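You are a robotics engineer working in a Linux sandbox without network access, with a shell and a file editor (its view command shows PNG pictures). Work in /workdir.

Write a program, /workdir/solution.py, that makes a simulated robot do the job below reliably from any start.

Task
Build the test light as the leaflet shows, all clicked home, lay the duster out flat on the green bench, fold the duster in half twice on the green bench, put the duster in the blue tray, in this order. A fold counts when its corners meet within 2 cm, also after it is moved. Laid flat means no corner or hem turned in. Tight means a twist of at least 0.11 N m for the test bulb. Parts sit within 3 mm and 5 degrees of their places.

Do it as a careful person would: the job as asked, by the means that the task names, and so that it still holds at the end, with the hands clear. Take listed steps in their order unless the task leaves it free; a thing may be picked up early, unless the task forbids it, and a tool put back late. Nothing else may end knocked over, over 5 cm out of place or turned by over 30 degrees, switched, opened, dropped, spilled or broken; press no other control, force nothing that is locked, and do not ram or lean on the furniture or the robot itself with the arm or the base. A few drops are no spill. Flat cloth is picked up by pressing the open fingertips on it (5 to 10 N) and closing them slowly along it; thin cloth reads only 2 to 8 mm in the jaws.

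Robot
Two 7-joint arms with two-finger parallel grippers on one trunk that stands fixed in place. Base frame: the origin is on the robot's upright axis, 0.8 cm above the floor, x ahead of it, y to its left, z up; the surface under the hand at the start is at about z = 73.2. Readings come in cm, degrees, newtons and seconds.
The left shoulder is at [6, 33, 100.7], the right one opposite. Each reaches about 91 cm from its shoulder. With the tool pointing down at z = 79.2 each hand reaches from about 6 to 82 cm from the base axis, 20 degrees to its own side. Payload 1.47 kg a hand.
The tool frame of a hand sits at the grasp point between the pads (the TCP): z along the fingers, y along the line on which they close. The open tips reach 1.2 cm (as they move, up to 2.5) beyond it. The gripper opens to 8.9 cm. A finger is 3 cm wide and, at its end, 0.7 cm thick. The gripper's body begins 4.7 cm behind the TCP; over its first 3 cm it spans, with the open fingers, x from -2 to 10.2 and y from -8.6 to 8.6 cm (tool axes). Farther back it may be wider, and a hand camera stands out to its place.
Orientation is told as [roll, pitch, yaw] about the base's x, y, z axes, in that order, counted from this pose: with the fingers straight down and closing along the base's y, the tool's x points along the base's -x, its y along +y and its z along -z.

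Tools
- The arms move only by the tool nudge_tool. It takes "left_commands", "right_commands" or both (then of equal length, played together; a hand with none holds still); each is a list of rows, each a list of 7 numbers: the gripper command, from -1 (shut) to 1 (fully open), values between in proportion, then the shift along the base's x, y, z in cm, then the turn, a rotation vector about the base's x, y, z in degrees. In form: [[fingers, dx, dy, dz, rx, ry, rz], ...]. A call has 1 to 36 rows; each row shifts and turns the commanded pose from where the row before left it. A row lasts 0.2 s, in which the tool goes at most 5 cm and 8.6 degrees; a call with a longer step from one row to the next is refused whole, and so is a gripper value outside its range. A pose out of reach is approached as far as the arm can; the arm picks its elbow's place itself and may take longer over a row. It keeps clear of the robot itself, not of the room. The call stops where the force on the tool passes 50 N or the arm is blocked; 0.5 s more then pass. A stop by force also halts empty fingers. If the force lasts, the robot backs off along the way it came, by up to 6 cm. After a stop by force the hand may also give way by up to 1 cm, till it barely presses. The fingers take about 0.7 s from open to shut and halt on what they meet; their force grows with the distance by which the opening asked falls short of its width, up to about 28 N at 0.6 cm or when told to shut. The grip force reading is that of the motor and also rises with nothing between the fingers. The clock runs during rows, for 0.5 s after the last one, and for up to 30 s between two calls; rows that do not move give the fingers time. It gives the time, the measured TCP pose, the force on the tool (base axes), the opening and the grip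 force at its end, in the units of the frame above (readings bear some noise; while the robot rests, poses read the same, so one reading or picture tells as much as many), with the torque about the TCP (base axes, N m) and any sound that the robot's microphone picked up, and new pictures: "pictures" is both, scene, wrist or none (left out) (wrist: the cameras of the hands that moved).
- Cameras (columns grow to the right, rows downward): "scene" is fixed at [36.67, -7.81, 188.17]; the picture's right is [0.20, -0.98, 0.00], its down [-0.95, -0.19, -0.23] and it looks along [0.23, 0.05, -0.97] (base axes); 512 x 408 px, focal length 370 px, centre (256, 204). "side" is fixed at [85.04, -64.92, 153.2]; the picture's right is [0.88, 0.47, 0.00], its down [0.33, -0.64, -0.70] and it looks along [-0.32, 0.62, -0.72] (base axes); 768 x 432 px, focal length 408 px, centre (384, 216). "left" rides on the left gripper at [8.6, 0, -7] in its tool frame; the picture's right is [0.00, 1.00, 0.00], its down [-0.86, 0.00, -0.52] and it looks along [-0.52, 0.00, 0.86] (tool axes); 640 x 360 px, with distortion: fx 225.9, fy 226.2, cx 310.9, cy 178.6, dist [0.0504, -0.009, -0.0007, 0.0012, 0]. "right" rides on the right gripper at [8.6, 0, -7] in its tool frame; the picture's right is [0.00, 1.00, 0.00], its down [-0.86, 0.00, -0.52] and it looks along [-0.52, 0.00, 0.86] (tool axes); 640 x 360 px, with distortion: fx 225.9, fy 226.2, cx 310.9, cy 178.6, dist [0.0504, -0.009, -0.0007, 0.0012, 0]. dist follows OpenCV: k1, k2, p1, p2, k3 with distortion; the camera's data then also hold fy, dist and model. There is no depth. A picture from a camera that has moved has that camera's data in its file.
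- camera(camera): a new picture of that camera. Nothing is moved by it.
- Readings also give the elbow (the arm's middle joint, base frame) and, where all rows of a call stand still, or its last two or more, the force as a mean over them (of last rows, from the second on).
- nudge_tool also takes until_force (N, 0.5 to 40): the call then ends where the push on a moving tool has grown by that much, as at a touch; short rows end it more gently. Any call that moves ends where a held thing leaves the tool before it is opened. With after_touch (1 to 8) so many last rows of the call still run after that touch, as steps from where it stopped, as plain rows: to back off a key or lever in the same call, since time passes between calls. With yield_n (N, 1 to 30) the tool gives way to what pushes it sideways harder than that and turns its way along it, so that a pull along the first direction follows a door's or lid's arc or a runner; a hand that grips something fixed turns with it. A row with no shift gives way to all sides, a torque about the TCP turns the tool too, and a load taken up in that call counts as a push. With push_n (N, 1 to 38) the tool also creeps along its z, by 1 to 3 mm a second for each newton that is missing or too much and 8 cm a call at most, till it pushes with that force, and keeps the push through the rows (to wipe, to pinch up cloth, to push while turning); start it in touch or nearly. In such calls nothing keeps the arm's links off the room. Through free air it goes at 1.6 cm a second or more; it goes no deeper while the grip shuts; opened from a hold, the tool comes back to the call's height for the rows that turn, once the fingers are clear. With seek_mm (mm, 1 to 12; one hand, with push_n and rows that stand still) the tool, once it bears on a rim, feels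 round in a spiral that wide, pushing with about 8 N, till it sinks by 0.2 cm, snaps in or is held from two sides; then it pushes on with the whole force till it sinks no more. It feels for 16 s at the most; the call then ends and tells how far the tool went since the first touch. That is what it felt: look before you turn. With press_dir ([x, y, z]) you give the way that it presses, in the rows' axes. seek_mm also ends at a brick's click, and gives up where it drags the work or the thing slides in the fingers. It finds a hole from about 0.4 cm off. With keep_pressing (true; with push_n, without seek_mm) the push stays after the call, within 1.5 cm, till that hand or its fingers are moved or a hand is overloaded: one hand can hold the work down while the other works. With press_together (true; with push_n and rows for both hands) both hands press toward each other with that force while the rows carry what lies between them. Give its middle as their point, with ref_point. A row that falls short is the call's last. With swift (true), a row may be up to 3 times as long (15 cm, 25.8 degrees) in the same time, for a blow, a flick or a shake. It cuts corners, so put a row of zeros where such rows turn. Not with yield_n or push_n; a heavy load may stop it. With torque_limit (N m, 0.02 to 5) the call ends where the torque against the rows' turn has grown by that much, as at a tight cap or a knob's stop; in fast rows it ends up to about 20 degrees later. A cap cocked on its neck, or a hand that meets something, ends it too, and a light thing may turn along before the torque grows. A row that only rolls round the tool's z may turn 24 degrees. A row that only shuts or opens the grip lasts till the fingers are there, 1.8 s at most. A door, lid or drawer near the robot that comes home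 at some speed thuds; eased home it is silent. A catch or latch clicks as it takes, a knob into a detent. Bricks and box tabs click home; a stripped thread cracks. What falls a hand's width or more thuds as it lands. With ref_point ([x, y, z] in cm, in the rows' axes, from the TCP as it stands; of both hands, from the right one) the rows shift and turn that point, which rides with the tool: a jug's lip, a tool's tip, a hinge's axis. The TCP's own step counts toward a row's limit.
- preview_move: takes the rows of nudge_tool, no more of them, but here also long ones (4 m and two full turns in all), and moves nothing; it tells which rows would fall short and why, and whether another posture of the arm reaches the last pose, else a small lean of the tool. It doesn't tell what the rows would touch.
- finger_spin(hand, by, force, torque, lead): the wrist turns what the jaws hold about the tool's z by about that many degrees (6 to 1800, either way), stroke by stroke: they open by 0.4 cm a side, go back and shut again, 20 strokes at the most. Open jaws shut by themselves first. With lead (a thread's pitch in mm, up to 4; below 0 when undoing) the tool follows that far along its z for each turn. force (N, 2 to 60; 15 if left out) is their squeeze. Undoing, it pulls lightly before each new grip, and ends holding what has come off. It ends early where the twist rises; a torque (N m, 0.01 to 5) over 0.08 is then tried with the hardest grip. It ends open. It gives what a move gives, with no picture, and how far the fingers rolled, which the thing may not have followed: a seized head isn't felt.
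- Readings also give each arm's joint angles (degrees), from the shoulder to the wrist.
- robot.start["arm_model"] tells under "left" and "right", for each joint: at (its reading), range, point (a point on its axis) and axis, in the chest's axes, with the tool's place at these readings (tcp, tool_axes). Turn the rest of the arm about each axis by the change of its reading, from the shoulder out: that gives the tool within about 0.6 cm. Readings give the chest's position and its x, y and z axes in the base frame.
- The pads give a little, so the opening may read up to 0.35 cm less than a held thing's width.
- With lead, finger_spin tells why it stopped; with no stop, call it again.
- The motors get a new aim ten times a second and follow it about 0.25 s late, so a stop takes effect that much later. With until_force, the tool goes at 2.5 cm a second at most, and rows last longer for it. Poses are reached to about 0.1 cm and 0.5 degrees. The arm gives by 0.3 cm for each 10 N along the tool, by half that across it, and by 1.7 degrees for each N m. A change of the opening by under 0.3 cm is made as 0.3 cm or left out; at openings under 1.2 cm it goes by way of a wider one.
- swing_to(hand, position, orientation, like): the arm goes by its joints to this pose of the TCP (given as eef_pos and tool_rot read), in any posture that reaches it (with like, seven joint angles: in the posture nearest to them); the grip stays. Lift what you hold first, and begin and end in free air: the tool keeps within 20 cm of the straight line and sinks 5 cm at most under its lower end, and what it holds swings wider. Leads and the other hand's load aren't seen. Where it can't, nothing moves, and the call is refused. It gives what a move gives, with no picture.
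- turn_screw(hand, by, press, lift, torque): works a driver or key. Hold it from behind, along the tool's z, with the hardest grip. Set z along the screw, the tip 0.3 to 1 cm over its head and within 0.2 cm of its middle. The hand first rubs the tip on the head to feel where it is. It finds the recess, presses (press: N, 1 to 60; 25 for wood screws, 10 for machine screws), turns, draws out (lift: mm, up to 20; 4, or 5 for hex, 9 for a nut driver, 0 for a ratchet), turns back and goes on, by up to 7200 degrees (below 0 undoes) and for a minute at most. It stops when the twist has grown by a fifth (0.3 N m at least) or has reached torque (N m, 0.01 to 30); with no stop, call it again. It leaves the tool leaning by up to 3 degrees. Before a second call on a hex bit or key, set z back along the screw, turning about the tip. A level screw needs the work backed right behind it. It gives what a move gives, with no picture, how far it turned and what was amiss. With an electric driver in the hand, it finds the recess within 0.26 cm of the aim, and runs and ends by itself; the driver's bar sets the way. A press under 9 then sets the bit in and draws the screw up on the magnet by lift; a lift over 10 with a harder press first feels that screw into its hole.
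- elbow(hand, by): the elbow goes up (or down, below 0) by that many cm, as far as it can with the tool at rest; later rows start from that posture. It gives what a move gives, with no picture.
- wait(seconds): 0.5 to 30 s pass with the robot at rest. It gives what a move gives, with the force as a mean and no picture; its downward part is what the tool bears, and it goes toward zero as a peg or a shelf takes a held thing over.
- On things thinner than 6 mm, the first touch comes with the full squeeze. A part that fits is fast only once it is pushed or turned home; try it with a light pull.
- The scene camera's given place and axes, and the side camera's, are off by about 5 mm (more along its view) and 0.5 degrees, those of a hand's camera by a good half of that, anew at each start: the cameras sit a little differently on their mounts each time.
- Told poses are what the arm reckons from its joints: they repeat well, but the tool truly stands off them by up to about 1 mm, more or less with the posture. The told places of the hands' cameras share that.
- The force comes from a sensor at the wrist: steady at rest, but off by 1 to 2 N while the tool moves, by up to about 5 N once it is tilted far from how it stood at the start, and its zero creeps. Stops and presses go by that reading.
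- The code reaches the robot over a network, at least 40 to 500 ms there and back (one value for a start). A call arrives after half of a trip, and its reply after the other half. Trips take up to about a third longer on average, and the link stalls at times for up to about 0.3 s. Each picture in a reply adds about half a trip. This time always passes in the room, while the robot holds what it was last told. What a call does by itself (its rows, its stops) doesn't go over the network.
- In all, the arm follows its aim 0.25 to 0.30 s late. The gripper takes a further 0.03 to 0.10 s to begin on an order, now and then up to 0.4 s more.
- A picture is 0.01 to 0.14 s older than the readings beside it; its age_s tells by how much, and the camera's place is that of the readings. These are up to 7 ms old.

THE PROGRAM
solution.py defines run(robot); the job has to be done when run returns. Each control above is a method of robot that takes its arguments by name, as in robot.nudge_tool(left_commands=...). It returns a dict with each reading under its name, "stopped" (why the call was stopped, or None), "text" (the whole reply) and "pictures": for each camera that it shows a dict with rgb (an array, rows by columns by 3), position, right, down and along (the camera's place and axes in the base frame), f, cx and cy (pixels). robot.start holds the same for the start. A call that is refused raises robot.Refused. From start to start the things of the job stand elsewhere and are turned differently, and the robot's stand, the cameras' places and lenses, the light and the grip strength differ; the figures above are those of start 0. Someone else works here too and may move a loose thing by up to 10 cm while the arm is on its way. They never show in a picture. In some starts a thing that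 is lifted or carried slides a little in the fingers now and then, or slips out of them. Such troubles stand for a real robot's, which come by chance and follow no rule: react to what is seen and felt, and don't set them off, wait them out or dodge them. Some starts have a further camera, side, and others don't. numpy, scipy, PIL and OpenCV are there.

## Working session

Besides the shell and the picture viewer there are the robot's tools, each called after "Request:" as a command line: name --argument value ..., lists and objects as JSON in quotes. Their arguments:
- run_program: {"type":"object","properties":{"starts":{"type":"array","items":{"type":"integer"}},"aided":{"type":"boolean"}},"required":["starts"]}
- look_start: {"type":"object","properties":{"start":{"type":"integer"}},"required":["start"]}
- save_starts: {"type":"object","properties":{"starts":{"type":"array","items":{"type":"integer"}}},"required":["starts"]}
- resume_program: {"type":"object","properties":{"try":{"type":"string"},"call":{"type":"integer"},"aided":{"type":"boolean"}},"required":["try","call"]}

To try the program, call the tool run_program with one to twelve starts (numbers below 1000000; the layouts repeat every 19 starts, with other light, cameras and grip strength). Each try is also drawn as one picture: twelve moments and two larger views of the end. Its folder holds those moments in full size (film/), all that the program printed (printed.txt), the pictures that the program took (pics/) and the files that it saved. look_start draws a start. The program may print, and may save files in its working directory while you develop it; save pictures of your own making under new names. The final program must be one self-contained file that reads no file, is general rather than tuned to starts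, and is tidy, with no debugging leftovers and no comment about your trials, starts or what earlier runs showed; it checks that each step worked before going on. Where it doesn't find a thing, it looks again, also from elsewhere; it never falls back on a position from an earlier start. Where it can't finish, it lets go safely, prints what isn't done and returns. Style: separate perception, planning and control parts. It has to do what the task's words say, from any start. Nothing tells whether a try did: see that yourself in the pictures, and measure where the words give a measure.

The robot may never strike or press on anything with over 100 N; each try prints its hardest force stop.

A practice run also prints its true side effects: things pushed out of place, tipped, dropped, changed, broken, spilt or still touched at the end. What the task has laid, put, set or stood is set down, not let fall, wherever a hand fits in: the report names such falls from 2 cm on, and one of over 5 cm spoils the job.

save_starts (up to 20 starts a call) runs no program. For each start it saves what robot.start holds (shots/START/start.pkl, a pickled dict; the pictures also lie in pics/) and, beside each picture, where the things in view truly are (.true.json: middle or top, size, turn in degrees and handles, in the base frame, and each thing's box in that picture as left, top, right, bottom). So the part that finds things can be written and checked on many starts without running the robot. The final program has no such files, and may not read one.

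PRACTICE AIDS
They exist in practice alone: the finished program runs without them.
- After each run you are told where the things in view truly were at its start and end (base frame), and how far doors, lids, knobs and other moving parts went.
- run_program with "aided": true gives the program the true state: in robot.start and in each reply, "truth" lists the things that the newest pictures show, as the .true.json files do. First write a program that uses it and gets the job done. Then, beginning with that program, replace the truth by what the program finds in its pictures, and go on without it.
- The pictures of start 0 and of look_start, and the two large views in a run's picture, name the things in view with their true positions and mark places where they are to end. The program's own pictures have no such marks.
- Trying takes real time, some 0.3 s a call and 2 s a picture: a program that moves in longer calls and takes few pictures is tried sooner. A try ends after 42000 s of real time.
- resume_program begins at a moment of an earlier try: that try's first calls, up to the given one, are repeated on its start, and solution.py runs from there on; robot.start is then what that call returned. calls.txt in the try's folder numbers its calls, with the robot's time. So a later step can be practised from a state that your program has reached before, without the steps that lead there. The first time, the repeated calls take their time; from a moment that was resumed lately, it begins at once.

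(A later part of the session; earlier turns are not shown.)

```bash
cd /workdir && wc -l src/*.py && cat src/55_fold.py
```

```text
   112 src/00_head.py
   173 src/10_models.py
   118 src/20_view.py
    65 src/24_board.py
    90 src/26_parts.py
    92 src/28_bench.py
    81 src/30_cloth.py
    62 src/40_arm.py
   156 src/45_space.py
   219 src/50_grasp.py
   199 src/55_fold.py
   243 src/60_hand.py
    96 src/70_cell.py
   257 src/75_build.py
   199 src/80_duster.py
    25 src/90_run.py
  2187 total
def cloth_poses(space, hand, tips, attitudes, opening, margin=0.5):
    """The easiest poses that bring the fingertips' lowest edge through the points, or None, and their cost.

    `attitudes` offers an azimuth, a lean and a cost for the whole way.
    Off the surface, the hand leans along its arm where that eases its reach.
    """
    best, lowest, easings = None, np.inf, np.array([0, 8, -8, 16, -16, 26, -26, 38, -38])
    leans = easings[:, None, None] * heading(hand.outward(tips)) * (tips[:, 2:] > 1)
    for azimuth, lean, cost in sorted(attitudes, key=lambda offer: offer[2]):
        if cost >= lowest:
            break
        rotations = np.array([[attitude(azimuth, lean + more) for more in row] for row in leans])
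        to_middle = UP * np.abs(rotations[..., 2, :1]) + at_height(lean / max(length(lean), 12), 0)
        poses, chosen = tips_at(tips + PAD_HALF_WIDTH * to_middle, rotations, opening), []
        costs = space.strain(hand, poses.reshape(-1, 4, 4)).reshape(poses.shape[:2]) / 2 + np.abs(easings)[:, None] / 24
        for station in range(len(tips)) if cost + costs.min(0).sum() < lowest else ():
            choice, effort = space.cheapest(poses[:, station, None], costs[:, station], opening, margin, 1.2, lowest - cost)
            if choice is None:
                break
            chosen, cost = chosen + [poses[choice, station]], cost + effort
        if len(chosen) == len(tips):
            best, lowest = np.array(chosen), cost
    return best, lowest


def plan_tug(space, hand, duster, way, goal):
    """Poses that press on the duster's corner that points that way, and drag it to the goal or as near as is clear."""
    liking = duster.points @ unit(way) + 10 * duster.sharpness
    for _ in range(6):
        index = np.argmax(liking)
        start = duster.points[index] + 1.4 * duster.inward[index]
        liking[length(duster.points - start) < 2.5] = -np.inf
        outward = heading(hand.outward(start))
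        attitudes = [(bearing(goal - start) + flip + angle, outward * lean, abs(angle) / 30 + abs(lean) / 8)
                     for flip in (0, 180) for angle in (0, 30, -30, 60, -60, 90) for lean in (0, 12, -12, 24, -24, 36)]
        for share in (1, 0.9, 0.8, 0.6):
            way_along = np.linspace(start, start + share * (goal - start), 6)
            tips = at_height(way_along[[0, *range(6), -1]], [7] + [PRESS_HEIGHT] * 6 + [7])
            poses, _ = cloth_poses(space, hand, tips, attitudes, TUG_OPENING, margin=0.8)
            if poses is not None:
                return poses[[0, 1, -2, -1]]
    raise Mishap("there is no room to drag it")


def plan_turn(space, hand, middle, way, angles):
    """Poses that press on the duster's middle and slide it along the way, and the angle that they turn it by on the first leg."""
    tips = at_height([middle, middle, *way, way[-1]], [7] + [PRESS_HEIGHT] * (len(way) + 1) + [7])
    offers = []
    for angle, azimuth in itertools.product(angles, range(0, 360, 20)):
        azimuths = azimuth + angle * (np.arange(len(tips)) > 1)
        if keeps_off_stops(hand, tips, azimuths):
            offers.append((tips_at(tips, np.array([attitude(one) for one in azimuths]), TURN_OPENING), angle))
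    choice, _ = space.best(hand, [poses for poses, _ in offers], [abs(angle) / 30 for _, angle in offers], TURN_OPENING, 0.5)
    if choice is None:
        raise Mishap("there is no room to turn it")
    return offers[choice]


def keeps_off_stops(hand, places, azimuths):
    """Whether the wrist can follow the azimuths through the places without unwinding."""
    return np.ptp(np.round((azimuths - hand.outward(places)) / 360)) == 0


def easiest(plans):
    return min(filter(None, plans), key=lambda plan: plan.cost, default=None)


@dataclass
class Lay:
    """How both hands pinch up the open duster and lay it down in half. Each station has a pose for each hand."""

    stations: np.ndarray
    along: np.ndarray
    hem: np.ndarray
    cost: float


def plan_lay(scene, space, hands, held, free):
    """Both hands lift the duster by the `held` hem, lay its lower half down and bring that hem back over it. Or None."""
    along, left, pleat = unit((free - held).sum(0)), unit(held[0] - held[1]), NIP_DEPTH + NIP_OPENING / 2
    line, hang, land, best = held + NIP_DEPTH * unit(free - held), DUSTER_SIDE - pleat, HEM_RUN + pleat - 0.1, None
    runs, heights = np.transpose([(0, hang + 2.8), (0, hang + 1.5), (4, hang - 0.8), (8, hang - 3.7), (15.5, hang - 12.5),
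                                  (land, 2.3), (land, 0.5), (land + 4, 6)])
    attitudes = [(bearing(left), left * lean, abs(lean) / 4) for lean in (0, 7, -7, 14, -14, 21, -21, 28)]
    for start in (2, -1, 5, -4, 8, 11):
        swept = np.linspace(*line, 15)[:, None] + (start + np.arange(18)[:, None]) * along
        room = min(space.tree.query(at_height(swept, 0.5))[0].min(), swept[..., 0].min() - scene.low[0] - 1)
        stations, cost = [], abs(start - 2) / 6 + max(2 - room, 0) if room > 0.3 else np.inf
        for hand, inward, end in zip(hands, (-left, left), line):
            if cost < (best.cost if best else np.inf):
                tips = end + NIP_INSET * inward + np.outer([0, start / 3, *(start + runs)], along)
                poses, effort = cloth_poses(space, hand, at_height(tips, [PRESS_HEIGHT, 11, *heights]), attitudes, NIP_OPENING)
                stations, cost = stations + [poses], cost + effort
        if cost < (best.cost if best else np.inf):
            best = Lay(np.stack(stations, 1), along, line + (start + HEM_RUN) * along, cost)
    return best


def plan_first_fold(scene, space, hands, corners):
    return easiest(plan_lay(scene, space, hands, *hems) for hems in (corners, corners[::-1]))


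def folding_place(scene, hands):
    """Where between the board and the tray the open duster is easiest to fold, even if it lies a little askew."""
    space = scene.space()
    roomiest = np.array([scene.low[0] + 21, (BOARD_SIZE[1] / 2 + scene.tray[1, 3] - TRAY_SIDE / 2) / 2])
    best, lowest = roomiest, np.inf
    for offset in (0, -2, 3, -4, 6):
        place = roomiest + (offset, 0)
        if abs(offset) < lowest:
            lays = [plan_first_fold(scene, space, hands, SQUARE @ turn(UP * yaw)[:2, :2] + place) for yaw in (-8, 8)]
            cost = abs(offset) + sum(lay.cost if lay else 30 for lay in lays)
            if cost < lowest:
                best, lowest = place, cost
    return best


@dataclass
class Carry:
    """How a hand scoops up a hem at the bench's front edge, and lays the duster down from it.

    Its lower finger dips below the edge, meets the hem and turns it up, so that the fingers take all layers by their faces.
    A station gives that fingertip's run from the hem into the duster, its height, the fingers' lean and their opening.
    """

    hand: object
    poses: np.ndarray
    openings: np.ndarray
    hem: np.ndarray
    cost: float

    SCOOP = [(-0.8, 5, 20, 8.8), (-0.8, -2, 20, 8.8), (OVERHANG - 0.3, -2, 20, 8.8), (OVERHANG - 0.3, 1.3, 20, 8.8),
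             (2.9, 1.3, 10, 1.3), (3.4, 1.3, 10, 0), (3.5, 1.4, 10, 0)]

    @staticmethod
    def landing(lean):
        return [(8.3, 8.8, 0.8 * lean, 0), (4.3, 5, lean, 0), (2.3, 2.5, lean, 0), (2.1, 1, lean, 0), (0.9, 1, lean, 1.3),
                (-1.2, 1, lean, RELEASE_OPENING), (-0.5, 7, 0.7 * lean, RELEASE_OPENING)]


def hem_poses(hem, along, azimuth, stations):
    """The tool poses for stations of a carry; from its hem, the duster lies in the direction `along`."""
    runs, heights, leans, openings = np.transpose(stations)[..., None]
    rotations = np.array([attitude(azimuth, lean * along) for lean in leans])
    across = rotations[:, :, 1] * np.sign(rotations[0, :2, 1] @ along)
    return tips_at(hem + runs * at_height(along, 0) + heights * UP + across * openings / 2, rotations, openings)


def plan_carry(scene, hands, carriers, ends, rise, fall, landings, cost=0.0):
    """The easiest carry by one of the carriers, or None. The runs and heights of `rise` and `fall` lead from scoop to landing.

    Each landing offers a place for the hem, the direction in which the duster is to lie from there, and the hand's swivel.
    """
    space = scene.space(more=[apply(inverse(hand.frame), STAND + hand.arm.shoulder) for hand in hands])
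    hem, along = np.array([scene.low[0] - OVERHANG, ends[0, 1], 0]), unit(ends[1] - ends[0])
    leans, rise, carries = np.array([30, 24, 18, 12, 6]), Carry.SCOOP + [(*station, 0, 0) for station in rise], []
    falls = [[(*station, 0.6 * lean, 0) for station in fall] + Carry.landing(lean) for lean in leans]
    for hand, azimuth in itertools.product(carriers, bearing(along) + (90, -90)):
        scoop = hem_poses(hem, along, azimuth, rise)
        _, effort = space.best(hand, [scoop], [cost], FULL_OPENING, 0.3)
        if effort == np.inf or not keeps_off_stops(hand, scoop[:, :3, 3], azimuth):
            continue
        for place, way, swivel in landings:
            options = [hem_poses(place, way, azimuth + swivel, stations) for stations in falls]
            costs = effort + abs(wrap(swivel)) / 90 + (30 - leans) ** 2 / 50
            choice, total = space.best(hand, options, costs, RELEASE_OPENING, 0.2, 0.5)
            if choice is not None and keeps_off_stops(hand, options[choice][:, :3, 3], azimuth + swivel):
                openings = np.array(rise + falls[choice])[:, 3]
                carries.append(Carry(hand, np.concatenate([scoop, options[choice]]), openings, place[:2], total))
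    return easiest(carries)


def plan_second_fold(scene, hands, ends):
    """One hand takes the strip's near end over to its far end. If that is far off, it draws the strip nearer as it rises."""
    back = unit(ends[0] - ends[1])
    return easiest(plan_carry(scene, hands, hands, ends, [(5.4 - pull / 2, 5), (8.5 - pull, 10), (13.7 - pull, 10.5)], [],
                              [(at_height(ends[1] + pull * back, 0), back, 0)], pull ** 2 / 30) for pull in (0, 5, 9, 13))


def plan_stow(scene, hands, ends):
    """The hand beside the tray lifts the folded duster, and lays it in the tray with its crease first, either side up."""
    ways, size = heading(bearing(scene.tray[:3, 0]) + np.arange(0, 360, 90)), DUSTER_SIDE / 2
    landings = [(at_height(scene.tray[:2, 3] - (size / 2 - 1.3) * way, TRAY_FLOOR), way, bearing(way) - bearing(ends[1] - ends[0]) + over)
                for way in ways for over in (0, 180)]
    return plan_carry(scene, hands, hands[:1], ends, [(5.4, 5), (9, 10), (size, 17)], [(size, 17), (size, 13)], landings)


def scooping_place(scene, hands, plan, size):
    """Where at the front edge the plan is easiest to carry out, for a duster of that length, even if it lies a little aside."""
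    space, ys, costs = scene.space(), np.arange(0, scene.tray[1, 3], 2), []
    places = np.stack([np.full_like(ys, scene.low[0] - OVERHANG + size / 2), ys], 1)
    body = grid((-size / 2, -DUSTER_SIDE / 4), (size / 2, DUSTER_SIDE / 4), 1)
    for place in places:
        is_free = space.tree.query(at_height(place + body, 0.5))[0].min() > 0.7
        carry = is_free and plan(scene, hands, place + np.outer((-size / 2, size / 2), (1, 0)))
        costs.append(carry.cost if carry else 40 if is_free else 100)
    return places[1 + np.argmin(np.convolve(costs + np.abs(ys - ys.mean()) / 8, (1, 3, 1), "valid"))]
```

```bash
cd /workdir && cat src/80_duster.py src/90_run.py
```

```text
class Folder:
    """Lays the duster out flat, folds it twice and puts it in the tray. It looks at the duster before each step."""

    TUGS = np.array([(1, 1), (-1, -1), (1, -1), (-1, 1)])

    def __init__(self, cell):
        self.cell, self.scene, self.hand = cell, cell.scene, cell.use(cell.left)
        self.folds, self.tugs = [], 0
        self.survey()
        self.place = self.last_seen = folding_place(self.scene, cell.hands)

    def survey(self):
        """Looks over the bench between the board and the wall."""
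        views, wall = [], self.scene.high[1]
        for x, y in ((0, 8), (14, 27), (-10, 30), (-3, wall - 15), (8, wall - 20), (-12, wall - 20)):
            try:
                views.append(self.cell.look(self.hand, slab(24, 24, 0, 1) + (x, y, 0), 34))
                if len(views) > 3:
                    return self.scene.update_duster_side(views)
            except Mishap as mishap:
                print(f"Looking for the tray: {mishap}.")
        raise Failure("the blue tray is nowhere to be seen")

    def find_tray(self):
        """Looks for the tray where it was, and else all over."""
        try:
            self.scene.update_tray([self.cell.look(self.hand, apply(self.scene.tray, TRAY * 1.15), 32)])
        except Mishap:
            self.survey()

    def finish(self):
        for _ in self.cell.rounds(45):
            try:
                duster = self.look()
                if not is_folded(duster, self.folds):
                    self.folds = []
                    self.spread(duster)
                elif not self.folds:
                    self.fold_first(duster)
                elif len(self.folds) == 1:
                    self.fold_second(duster)
                else:
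                    self.find_tray()
                    if self.is_in_tray(duster.points):
                        return
                    self.stow(duster)
            except Mishap as mishap:
                print(f"The duster: {mishap}; looking again.")
                for hand in self.cell.hands:
                    hand.let_go()
        raise Failure("the duster won't take its shape")

    def is_in_tray(self, places):
        return np.abs(apply(inverse(self.scene.tray), at_height(places, 0))).max() < TRAY_SIDE / 2

    def level(self):
        """The height of the duster's outline."""
        return 0.15 + 0.2 * len(self.folds) + TRAY_FLOOR * self.is_in_tray(self.last_seen)

    def look(self):
        """The duster's whole outline, from above the place where it should be or else from wherever it is found."""
        hand, side = self.cell.use(self.hand), (34, 30, 19)[len(self.folds)]
        elsewhere = iter([self.place, self.scene.tray[:2, 3], (10, 10), (-10, 10), (15, 40)])
        area, views = slab(side, side, 0, 0) + at_height(self.last_seen, 0), []
        for _ in range(9):
            views.append(self.cell.look(hand, area, 5 + side))
            duster = Outline.find(views, "yellow", self.level(), (self.scene.low[0] - 4, -10), (30, self.scene.high[1]))
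            if not duster:
                area = slab(side, side, 0, 0) + at_height(next(elsewhere, self.place), 0)
            elif len(duster.hidden):
                area = at_height(duster.hidden[::8, None] + 2 * self.TUGS, 0).reshape(-1, 3)
            else:
                self.last_seen = duster.middle
                return duster
        raise Failure("the duster is nowhere to be seen")

    def check_unmoved(self, hand, duster):
        hand.rest()
        if not duster.is_seen_in(hand.view(), "yellow", self.level()):
            raise Mishap("it has moved")

    def spread(self, duster):
        """Drags the next corner out; what trails behind it is drawn flat."""
        way = self.TUGS[self.tugs % 4]
        self.tugs += 1
        self.tug(duster, way, self.place + way * (16.5, 13.5))

    def tug(self, duster, way, goal):
        space = self.scene.space()
        self.drag(space, plan_tug(space, self.hand, duster, way, np.maximum(goal, self.scene.low + 1.7)), TUG_OPENING)
        self.last_seen = self.place

    def drag(self, space, poses, opening):
        """Comes down from the first pose, slides through the next ones under a light push, and goes up to the last."""
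        hand, (above, *way, clear) = self.hand, poses
        hand.travel(space, above, opening)
        hand.move(way[0], step=2.5)
        path = [way[0]] * 4 + [pose for start, end in zip(way, way[1:]) for pose in hand.way(start, end, 2)]
        Team(hand).play([[hand.row(start, end)] for start, end in zip(path, path[1:])], push=4)
        hand.move(raised(hand.pose, 2), clear, step=3)

    def fold_first(self, duster):
        """Folds the flat duster with both hands, or drags it toward its place if they can't do that where it is.

        The duster is swung along briskly as it lands, so that its lower end trails.
        """
        lay = plan_first_fold(self.scene, self.scene.space(), self.cell.hands, duster.corners())
        if not lay:
            goals = self.place + self.TUGS * DUSTER_SIDE / 2
            lags = [goal @ way - (duster.points @ way).max() for goal, way in zip(goals, self.TUGS)]
            return self.tug(duster, self.TUGS[np.argmax(lags)], goals[np.argmax(lags)])
        team = self.pinch(duster, lay)
        team.move(*lay.stations[1:4], step=2.5)
        team.move(*lay.stations[4:6], step=4.99)
        team.move(lay.stations[6], step=1.8)
        offsets = self.find_hem(team.hands, lay.hem, -lay.along)
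        skews = np.outer((offsets - offsets.mean(0)) @ lay.along, lay.along) * (1 - 2 * NIP_INSET / DUSTER_SIDE)
        over, down, clear = pose_of(at_height(offsets.mean(0) + skews, 0)) @ lay.stations[7:]
        team.move(over, down, step=1.5)
        self.folds.append(lay.along)
        self.last_seen = lay.hem.mean(0) + lay.along * DUSTER_SIDE / 4
        team.fingers(1.3, 2.5, 4, 5.5, 5.8)
        team.move(raised(down, 3), step=1.5)
        pats = [shifted(down, at_height(run * lay.along, rise)) for run in (3, 1.5, 0) for rise in (2, 0.3, -0.25, -0.26, 2)]
        team.move(*pats, clear, opening=1.3, step=1.5)

    def pinch(self, duster, lay):
        """Pinches up a corner with each hand."""
        space, team, self.cell.parked = self.scene.space(), Team(*self.cell.hands), []
        for hand, pose in zip(team.hands, lay.stations[0]):
            hand.travel(space, raised(pose, 5), NIP_OPENING)
        self.check_unmoved(self.hand, duster)
        team.move(lay.stations[0], step=2.5)
        team.fingers(NIP_OPENING, NIP_OPENING, *np.linspace(NIP_OPENING, 1.3, 7), 0, 0, push=6)
        if not all(0.1 < hand.opening < 1.3 for hand in team.hands):
            team.fingers(1.3, 2.5, 4, 4)
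            raise Mishap("it can't be pinched")
        return team

    def find_hem(self, hands, places, outward):
        """How far the corners of the hem that is on the bench lie from their planned places."""
        hands[0].rest()
        outline = Outline.find([hand.view() for hand in hands], "yellow", 0.15, places.min(0) - 12, places.max(0) + 12)
        corners = [outline and outline.corner_near(place, unit(place - places.mean(0)) + outward) for place in places]
        if any(corner is None for corner in corners):
            raise Mishap("it doesn't lie as it should")
        return corners - places

    def fold_second(self, duster):
        lengthwise, (along, left) = duster.axes(self.folds[0])[1], duster.axes()
        carry = self.scoop(duster, plan_second_fold, [lengthwise, -lengthwise])
        if carry:
            offset = self.find_hem([carry.hand], carry.hem + np.outer((1, -1), left) * DUSTER_SIDE / 4, along).mean(0)
            self.folds.append(-along)
            self.last_seen = carry.hem - along * DUSTER_SIDE / 4
            self.land(carry, offset)

    def stow(self, duster):
        carry = self.scoop(duster, plan_stow, [duster.axes(fold)[0] for fold in self.folds])
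        if carry:
            self.last_seen = self.scene.tray[:2, 3]
            self.land(carry, (0, 0))

    def scoop(self, duster, plan, ways):
        """Lifts the duster by a hem that juts over the front edge, and returns the carry that is under way.

        One of the ways has to point to the back for that. Else the duster is only dragged into place.
        """
        angles, ends, shut = -bearing(ways), duster.ends(), len(Carry.SCOOP)
        is_ready = np.abs(angles).min() < 5 and abs(self.scene.low[0] - OVERHANG + 0.2 - ends[0, 0]) < 0.45
        carry = is_ready and plan(self.scene, self.cell.hands, ends)
        if not carry:
            return self.bring_to_edge(duster, plan, angles)
        hand = self.cell.use(carry.hand)
        hand.travel(self.scene.space(), carry.poses[0], carry.openings[0])
        self.check_unmoved(hand, duster)
        hand.move(carry.poses[1], step=2)
        hand.glide(carry.poses[2:shut], carry.openings[2:shut], 0.8)
        if hand.opening < 0.1:
            raise Mishap("its hem wasn't caught")
        hand.move(*carry.poses[shut:shut + 3], step=1.8)
        return carry

    def bring_to_edge(self, duster, plan, angles):
        """Turns the duster by one of the angles where there is room for that, and slides it to the front edge."""
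        space, size = self.scene.space(), length(np.subtract(*duster.ends(heading(-angles[0]))))
        place = scooping_place(self.scene, self.cell.hands, plan, size)
        way = [place] if np.abs(angles).min() < 10 else [(place[0] + 4, self.place[1]), place + (3, 0), place]
        poses, angle = plan_turn(space, self.hand, duster.middle, way, angles)
        self.drag(space, poses, TURN_OPENING)
        self.folds, self.last_seen = [heading(bearing(fold) + angle) for fold in self.folds], place

    def land(self, carry, offset):
        top = len(Carry.SCOOP) + 3
        poses, openings = shifted(carry.poses[top:], at_height(offset, 0)), carry.openings[top:]
        carry.hand.glide(poses[:-5], openings[:-5], 1.8)
        carry.hand.glide(poses[-5:], openings[-5:], 1.2)


def do_job(cell, to_do):
    """Works through the job and strikes each finished step off the list."""
    cell.find_bench()
    cell.use(cell.left)
    builder = Builder(cell)
    for part in KIT:
        builder.fit(part)
        to_do.pop(0)
    Folder(cell).finish()
    to_do.pop(0)


def run(robot):
    cell = Workcell(Link(robot))
    to_do = [f"fit the {part.name}" for part in KIT] + ["lay the duster flat, fold it twice and put it in the tray"]
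    try:
        do_job(cell, to_do)
    except (Failure, Mishap) as trouble:
        print(f"Stopped because {trouble}. Not done: {'; '.join(to_do)}.")
    for hand in cell.hands if cell.scene else ():
        try:
            hand.let_go()
            cell.park(hand)
        except Mishap as mishap:
            print(f"The {hand.side} hand isn't parked: {mishap}.")
```

```bash
cd /workdir && cat src/00_head.py src/10_models.py src/30_cloth.py src/40_arm.py
```

```text
"""Build the test light, lay the duster flat, fold it twice and put it in the tray.

Lengths are in cm and angles in degrees. Poses are 4x4 matrices. All planning is done in the
work frame: its origin lies on the bench top under the middle of the test light's board,
x points to the back of the bench, y to the left and z up.
"""
import itertools
import re
from dataclasses import dataclass
from functools import cached_property

import cv2
import numpy as np
from scipy import ndimage, optimize
from scipy.spatial import ConvexHull, cKDTree
from scipy.spatial.transform import Rotation

# ======================================================================================
# Geometry
# ======================================================================================

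UP = np.array([0.0, 0.0, 1.0])
TOOL_DOWN = np.diag([-1.0, 1.0, -1.0])


class Failure(Exception):
    """A step of the job can't be finished."""


class Mishap(Exception):
    """One action went wrong; the step may look again and go on."""


class Refusal(Mishap):
    """The robot refused a call and moved nothing."""


def unit(v):
    v = np.asarray(v, float)
    return v / np.maximum(np.linalg.norm(v, axis=-1, keepdims=True), 1e-12)


def length(v):
    return np.linalg.norm(v, axis=-1)


def wrap(angle):
    return (angle + 180) % 360 - 180


def bearing(v):
    v = np.asarray(v)
    return np.degrees(np.arctan2(v[..., 1], v[..., 0]))


def heading(angle):
    a = np.radians(angle)
    return np.stack([np.cos(a), np.sin(a)], -1)


def at_height(xy, z):
    xy = np.asarray(xy, float)[..., :2]
    return np.concatenate([xy, np.zeros_like(xy[..., :1]) + np.asarray(z)[..., None]], -1)


def turn(vector):
    return Rotation.from_rotvec(np.asarray(vector, float), degrees=True).as_matrix()


def turn_vector(rotation):
    return Rotation.from_matrix(rotation).as_rotvec(degrees=True)


def pose_of(position=(0, 0, 0), rotation=np.eye(3)):
    position, rotation = np.asarray(position, float), np.asarray(rotation, float)
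    pose = np.zeros(np.broadcast_shapes(position.shape[:-1], rotation.shape[:-2]) + (4, 4))
    pose[..., :3, :3], pose[..., :3, 3], pose[..., 3, 3] = rotation, position, 1
    return pose


def inverse(pose):
    return np.linalg.inv(pose)


def apply(pose, points):
    return np.asarray(points, float) @ pose[:3, :3].T + pose[:3, 3]


def shifted(pose, offset):
    return pose_of(offset) @ pose


def raised(pose, dz):
    return shifted(pose, UP * dz)


def attitude(azimuth, lean=(0, 0)):
    """Tool rotation: the camera side faces `azimuth`, the fingers lean by the level vector `lean`."""
    return turn([lean[1], -lean[0], 0]) @ turn(UP * (azimuth + 180)) @ TOOL_DOWN


def azimuth_and_lean(rotation):
    axis = rotation[:3, 2]
    lean = unit(axis[:2]) * np.degrees(np.arctan2(length(axis[:2]), -axis[2]))
    return bearing(turn([-lean[1], lean[0], 0]) @ rotation[:3, 0]), lean


def grid(low, high, step):
    """Points of a level raster, indexed [x, y]."""
    return np.stack(np.meshgrid(*(np.arange(a, b + step / 2, step) for a, b in zip(low, high)), indexing="ij"), -1)


# ======================================================================================
# Shapes of the gripper, the kit, the duster and the tray
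# ======================================================================================

TIME_LIMIT = 2700  # Seconds on the robot's clock.
FULL_OPENING = 8.88
PAD_HALF_WIDTH = 1.55
ARM_STIFFNESS = 4.5e4  # N cm per radian, about the shoulder.
BOARD_SIZE = np.array([9.0, 18.0, 2.2])
RIM_TOP = 2.8
USUAL_BENCH_HEIGHT = 74
BULB_PITCH = 0.36
TIGHT_TWIST = 0.11  # N m.
DUSTER_SIDE = 27.4
SQUARE = np.array([[(-1, 1), (-1, -1)], [(1, 1), (1, -1)]]) * DUSTER_SIDE / 2
TUG_OPENING, TURN_OPENING, NIP_OPENING, RELEASE_OPENING = 1.5, 7.5, 3.2, 3.6
NIP_DEPTH, NIP_INSET = 1.2, 1.6  # How far from the hem and from the side a corner is pinched.
OVERHANG = 1.7  # How far a hem juts over the bench's front edge to be scooped up.
HEM_RUN = 3.0  # How far the hands have gone when the lower hem of the hanging duster comes to rest.
PRESS_HEIGHT = 0.4  # From here the fingertips feel their way down onto the cloth.
TRAY_SIDE, TRAY_HEIGHT, TRAY_FLOOR = 20.0, 2.8, 0.4
CLUTTER_EDGE_HEIGHT, CLUTTER_HEIGHT = 3.6, 7
LEAFLET_HEIGHT, LEAFLET_SLOPE = 28, 2.5
BACK_ROW = 44  # From this far behind the bench's front edge, things may rise as the leaflet does.


def tip_reach(opening):
    """How far the fingertips stand beyond the TCP."""
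    return np.interp(opening, [0, 2.2, 3.3, 4.39, 5.5, 6.68, 7.8, 8.88], [2.5, 2.54, 2.48, 2.37, 2.2, 1.96, 1.63, 1.22])


def tips_at(point, rotation, opening=0.0):
    """The tool pose that puts the fingertips at a point."""
    return pose_of(np.asarray(point, float) - rotation[..., :3, 2] * tip_reach(opening), rotation[..., :3, :3])


def gripper_boxes(opening):
    """Low and high corners of boxes round one half of the gripper; the other half is mirrored in y."""
    tip, pad = tip_reach(opening), opening / 2
    return np.array([[(-PAD_HALF_WIDTH, pad, tip - 4), (PAD_HALF_WIDTH, pad + 0.68, tip)],
                     [(-0.9, pad, tip - 4), (0.9, pad + 1.25, tip - 0.85)],
                     [(-1.4, pad, tip - 5.2), (1.4, pad + 2.4, tip - 3.9)],
                     [(-1.3, 0.6 * pad, -8.5), (1.3, min(pad + 4.9, 8.6), tip - 5.2)],
                     [(-3.4, -1, -26), (3.4, 5.1, -4.3)],
                     [(-6, -1, -26), (5, 3.5, -7.4)],
                     [(5, -1, -12), (11.8, 1.9, -6)]])


def box(low, high):
    return np.array(list(itertools.product(*zip(low, high))), float)


def slab(size_x, size_y, bottom, top):
    return box((-size_x / 2, -size_y / 2, bottom), (size_x / 2, size_y / 2, top))


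def lathe(*profile, angles=range(0, 360, 15)):
    """Corners of a body turned about z from (height, radius) pairs."""
    return np.concatenate([at_height(heading(np.array(angles)) * radius, z) for z, radius in profile])


def tube(inner, outer, bottom, top):
    return [lathe(*itertools.product((bottom, top), (inner, outer)), angles=(a, a + 10, a + 20)) for a in range(0, 360, 20)]


def fence(size_x, size_y, wall, bottom, top):
    x, y = size_x / 2, size_y / 2
    walls = box((x, -y, bottom), (x + wall, y, top)), box((-x, y, bottom), (x, y + wall, top))
    return [corners * [side, side, 1] for side in (1, -1) for corners in walls]


def skin(pieces, step=0.4):
    """Points spread over the faces of convex pieces."""
    points = []
    for piece in pieces:
        count = int(length(np.ptp(piece, axis=0)) / step) + 1
        weights = np.array([(i, j, count - i - j) for i in range(count + 1) for j in range(count + 1 - i)]) / count
        points.append((weights @ piece[ConvexHull(piece).simplices]).reshape(-1, 3))
    points = np.concatenate(points)
    return points[np.unique(np.round(points / step), axis=0, return_index=True)[1]]


@dataclass(eq=False)
class Part:
    """A part of the kit. Its frame has the origin under its middle and z up, as it sits in the test light."""

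    name: str
    pieces: list
    colour: str
    seat: np.ndarray
    grip_height: float
    is_round: bool = True
    is_marked: bool = True
    tilts: tuple = (0, 90, 180)
    seat_floor: float = 0.85
    seat_depth: float = 0.6

    def __post_init__(self):
        self.corners = np.concatenate(self.pieces)
        self.size = np.ptp(self.corners, axis=0)
        self.skin = skin(self.pieces)

    def middle(self, pose):
        return pose[..., :3, 3] + pose[..., :3, 2] * self.size[2] / 2

    def at(self, pose):
        return [apply(pose, piece) for piece in self.pieces]

    def resting(self, place, yaw, tilt):
        """Its pose on the bench top; when it lies, its foot points along `yaw`."""
        rotation = turn(UP * (yaw - 90)) @ turn([tilt, 0, 0])
        lowest = (self.corners @ rotation[2]).min()
        return pose_of(at_height(place[:2] - rotation[:2, 2] * self.size[2] / 2, -lowest), rotation)

    def reversed(self, pose):
        """The lying pose turned end for end."""
        return pose_of(self.middle(pose), turn(UP * 180)) @ shifted(pose, -self.middle(pose))


def tilt_of(pose):
    return np.degrees(np.arccos(np.clip(pose[..., 2, 2], -1, 1)))


GLOBE_RADIUS, GLOBE_HEIGHT = 2.25, 5.55
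GLOBE = lathe(*[(GLOBE_HEIGHT + z, r) for z, r in heading(np.arange(8, 180, 20.5)) * GLOBE_RADIUS])
HOLDER = Part("bulb holder", [lathe((0, 1.9), (1.8, 1.9)), lathe((1.8, 1.65), (4, 1.65))], "brown",
              pose_of((0, 5.2, 2.2)), 3.3)
RING = Part("skirt ring", tube(1.8, 2.3, 0, 1.8), "pale", pose_of((0, 5.2, 4.0)), 1.4,
            is_marked=False, tilts=(0,), seat_floor=0.15, seat_depth=2.2)
BULB = Part("test bulb", [lathe((0, 0.6), (0.2, 1.25), (2.4, 1.25)), lathe((2.4, 1.3), (4.6, 2.03)), GLOBE], "pale",
            pose_of((0, 5.2, 4.75)), GLOBE_HEIGHT, is_marked=False, tilts=(0, 80), seat_depth=1.45)
SWITCH = Part("switch", [slab(4, 2.2, 0, 2.0), slab(2.4, 1.3, 2.0, 2.3)], "pale",
              pose_of((0, -0.5, 2.2)), 1.7, is_round=False)
FUSE = Part("fuse bridge", [slab(3.6, 1.4, 0, 2.15)], "black",
            pose_of((2, -5.8, 2.2), turn(UP * 90)), 1.7, is_round=False)
PROBE = Part("probe terminal", [lathe((0, 0.7), (2.2, 0.7))], "blue", pose_of((-2, -7, 2.2)), 1.7)
NEON = Part("pilot neon", [lathe((0, 0.7), (1.55, 0.7), (1.88, 0.5), (2.06, 0.1))], "red",
            pose_of((-2, -4, 2.2)), 1.3, is_marked=False, tilts=(0, 90))
KIT = (HOLDER, RING, BULB, SWITCH, FUSE, PROBE, NEON)
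BOARD = slab(*BOARD_SIZE[:2], 0, BOARD_SIZE[2])
STAND = skin([box((0, -14, -31), (9.7, 14, -26.7)), slab(12, 12, -26.7, 6)], 1.5)  # An arm's foot, from its shoulder.
TRAY = slab(TRAY_SIDE, TRAY_SIDE, 0, TRAY_HEIGHT)
TRAY_SKIN = skin(fence(TRAY_SIDE - 1, TRAY_SIDE - 1, 0.5, 0, TRAY_HEIGHT), 0.6)


def support(places):
    """The height of what a part rests on: the board's top or the bench."""
    return np.all(np.abs(np.asarray(places)[..., :2]) < BOARD_SIZE[:2] / 2, -1) * BOARD_SIZE[2]


def is_in_seat(part, pose):
    """Whether the part stands in its seat, be it clicked home or not."""
    point = UP * (GLOBE_HEIGHT if part is BULB else part.size[2] / 2)
    offset = apply(pose, point) - apply(part.seat, point)
    if part is BULB:
        return length(offset[:2]) < 1.6 and abs(offset[2]) < 1.2
    return length(offset[:2]) < 0.35 and abs(offset[2]) < 0.55 and tilt_of(pose) < 14


def rim(part, wall):
    """The pale rim round a part's seat on the board."""
    width, depth = part.size[:2] + 0.12
    height = RIM_TOP - BOARD_SIZE[2]
    pieces = tube(width / 2, width / 2 + wall, 0, height) if part.is_round else fence(width, depth, wall, 0, height)
    return [apply(part.seat, piece) for piece in pieces]


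RIMS = {part: rim(part, 0.6 if part is HOLDER else 0.3) for part in (HOLDER, SWITCH, FUSE, PROBE, NEON)}
RIM_PIECES = [piece for pieces in RIMS.values() for piece in pieces]
BOARD_SKIN = skin([BOARD] + RIM_PIECES)
TIGHT_BULB = pose_of((0, 5.2, 4.05))


class Outline:
    """The outline of the duster or the tray, seen from above."""

    CELL = 0.125

    def __init__(self, places, patch, seen):
        contour = max(cv2.findContours(patch.astype(np.uint8), cv2.RETR_EXTERNAL, cv2.CHAIN_APPROX_NONE)[0], key=len)[:, 0]
        disc = (length(grid((-2.5, -2.5), (2.5, 2.5), self.CELL)) <= 2.5).astype(np.float32)
        edge = contour[:, 1], contour[:, 0]
        self.points, self.middle, self.area = places[edge], places[patch].mean(0), patch.sum() * self.CELL ** 2
        self.hidden = self.points[~ndimage.binary_erosion(seen, iterations=4, border_value=1)[edge]]
        sums = cv2.filter2D(at_height(places, 1) * patch[..., None], -1, disc / disc.sum())[edge]
        self.sharpness = 1 - 2 * sums[:, 2]
        self.inward = unit(sums[:, :2] / sums[:, 2:] - self.points)
        self.yaw = cv2.minAreaRect(self.points.astype(np.float32))[2]

    @classmethod
    def find(cls, views, colour, height, low, high):
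        """The largest patch of that colour within the rectangle, or None."""
        places = grid(low, high, cls.CELL)
        points = at_height(places, height)
        own = sum(view.sample(view.colours[colour], points) for view in views)
        seen = sum(view.sample(view.unhidden, points) for view in views)
        patches, count = ndimage.label(ndimage.binary_opening(own > 0.5 * seen))
        sizes = np.bincount(patches.ravel())[1:] * cls.CELL ** 2
        if not count or sizes.max() < 40:
            return None
        return cls(places, ndimage.binary_fill_holes(patches == np.argmax(sizes) + 1), seen > 0.5)

    def axes(self, direction=(1, 0)):
        """The direction of the sides that is nearest to the given one, and the one to the left of it."""
        yaw = self.yaw + 90 * np.round((bearing(direction) - self.yaw) / 90)
        return heading(np.array([yaw, yaw + 90]))

    def corners(self, direction=(1, 0)):
        """The corners as seen along that direction, indexed [behind or ahead, left or right]."""
        diagonals = np.array([[(-1, 1), (-1, -1)], [(1, 1), (1, -1)]]) @ self.axes(direction)
        return self.points[np.argmax(diagonals @ self.points.T, -1)]

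    def corner_near(self, place, direction):
        """The corner within 9 cm of the place that points in that direction, or None."""
        near = self.points[length(self.points - place) < 9]
        return near[np.argmax(near @ direction)] if len(near) else None

    def spans(self, direction=(1, 0)):
        """Where the outline begins and ends along that direction, from its middle, in six lanes from left to right."""
        along, across = self.axes(direction) @ (self.points - self.middle).T
        lanes = np.linspace(across.max() - 2.2, across.min() + 2.2, 6)
        return np.array([np.percentile(along[np.abs(across - lane) < 0.5], (25, 75)) for lane in lanes])

    def ends(self, direction=(1, 0)):
        """The middles of the side behind and of the side ahead."""
        return self.middle + np.outer(np.median(self.spans(direction), 0), self.axes(direction)[0])

    def is_seen_in(self, view, colour, height):
        """Whether the view shows the outline where it was."""
        inside, outside = (at_height(self.points + self.inward * depth, height) for depth in (0.7, -0.9))
        wrong = view.sample(view.colours["green"], inside) + view.sample(view.colours[colour], outside)
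        return wrong.sum() < 0.25 * view.sample(view.unhidden, inside).sum() + 1


def is_flat(duster):
    """Whether the duster has its full size everywhere and four sharp corners."""
    if duster.area < 0.945 * DUSTER_SIDE ** 2:
        return False
    widths = np.diff([duster.spans(axis) for axis in duster.axes()])
    sharpness = [duster.sharpness[length(duster.points - corner) < 0.6].max() for corner in duster.corners().reshape(4, 2)]
    return widths.min() > 0.955 * DUSTER_SIDE and min(sharpness) > 0.33


def is_folded(duster, folds):
    """Whether the duster has the shape that the folds give it; each is the direction in which its crease lies."""
    if not folds:
        return is_flat(duster)
    sizes = np.array([DUSTER_SIDE / 2, DUSTER_SIDE / len(folds)])
    if abs(duster.area / sizes.prod() - 1) > 0.2:
        return False
    excess = np.diff([duster.spans(axis) for axis in duster.axes(folds[0])])[..., 0] - sizes[:, None]
    return excess.min() > -2 and excess.max() < 2


# ======================================================================================
# Planning
# ======================================================================================


class Arm:
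    """Kinematics of one arm in the base frame, for many postures at once."""

    def __init__(self, start, side):
        model, chest = start["arm_model"][side], np.array(start["chest position"])
        self.zero = np.array(model["at"])
        self.low, self.high = np.array(model["range"]).T
        self.points, self.axes = np.array(model["point"]) + chest, unit(model["axis"])
        self.tool = pose_of(np.array(model["tcp"]) + chest, turn(turn_vector(np.array(model["tool_axes"]).T)))
        self.shoulder = self.points[0]

    def chain(self, joints):
        """Tool poses, joint places and joint axes for postures of shape (n, 7)."""
        motion = np.broadcast_to(np.eye(4), (len(joints), 4, 4))
        places, axes = [], []
        for point, axis, angle in zip(self.points, self.axes, (joints - self.zero).T):
            places.append(motion[:, :3, :3] @ point + motion[:, :3, 3])
            axes.append(motion[:, :3, :3] @ axis)
            rotation = turn(angle[:, None] * axis)
            motion = motion @ pose_of(point - rotation @ point, rotation)
        return motion @ self.tool, np.stack(places, 1), np.stack(axes, 1)

    def refine(self, joints, poses, rounds, ease=np.ones(7)):
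        """Moves the postures toward the tool poses, and tells which get there with room to spare."""
        for _ in range(rounds):
            tool, places, axes = self.chain(joints)
            twist = np.radians(turn_vector(poses[:, :3, :3] @ np.swapaxes(tool[:, :3, :3], 1, 2)))
            error = np.concatenate([(poses[:, :3, 3] - tool[:, :3, 3]) / 30, twist], 1)
            rates = np.concatenate([np.cross(axes, tool[:, None, :3, 3] - places) / 30, axes], 2) * ease[:, None]
            normal = rates @ np.swapaxes(rates, 1, 2) + 1e-3 * np.eye(7)
            step = ease * np.degrees(np.linalg.solve(normal, rates @ error[..., None])[..., 0])
            joints = joints + step * np.minimum(1, 20 / (np.abs(step).max(1, keepdims=True) + 1e-9))
        inside = np.all((joints > self.low + 3) & (joints < self.high - 3), 1)
        return joints, inside & (length(error) < 2e-3) & (joints[:, 3] > 24) & (joints[:, 3] < 177)

    def solve(self, poses):
        """Elbow-up postures for tool poses (n, 4, 4), and which of them are reached."""
        joints = np.tile([0.0, 15, 0, 105, 0, 60, 0], (len(poses), 1))
        wrist = poses[:, :3, 3] - 24 * poses[:, :3, 2]
        joints[:, 0] = bearing(wrist - self.shoulder) * np.sign(self.axes[0, 2])
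        tool, _, axes = self.chain(joints)
        roll = np.swapaxes(tool[:, :3, :3], 1, 2) @ poses[:, :3, :3]
        sense = np.sign(np.sum(axes[:, 6] * tool[:, :3, 2], 1))
        joints[:, 6] = sense * np.degrees(np.arctan2(roll[:, 1, 0] - roll[:, 0, 1], roll[:, 0, 0] + roll[:, 1, 1]))
        return self.refine(joints, poses, 16, np.array([1, 1, 0.5, 1, 1, 1, 1]))

    def follow(self, joints, poses):
        """The postures that the arm passes from `joints` along the poses, or None if it can't follow them."""
        postures = [np.array([joints], float)]
        for pose in poses:
            posture, reached = self.refine(postures[-1], pose[None], 4)
            if not reached[0]:
                return None
            postures.append(posture)
        return np.concatenate(postures)
```

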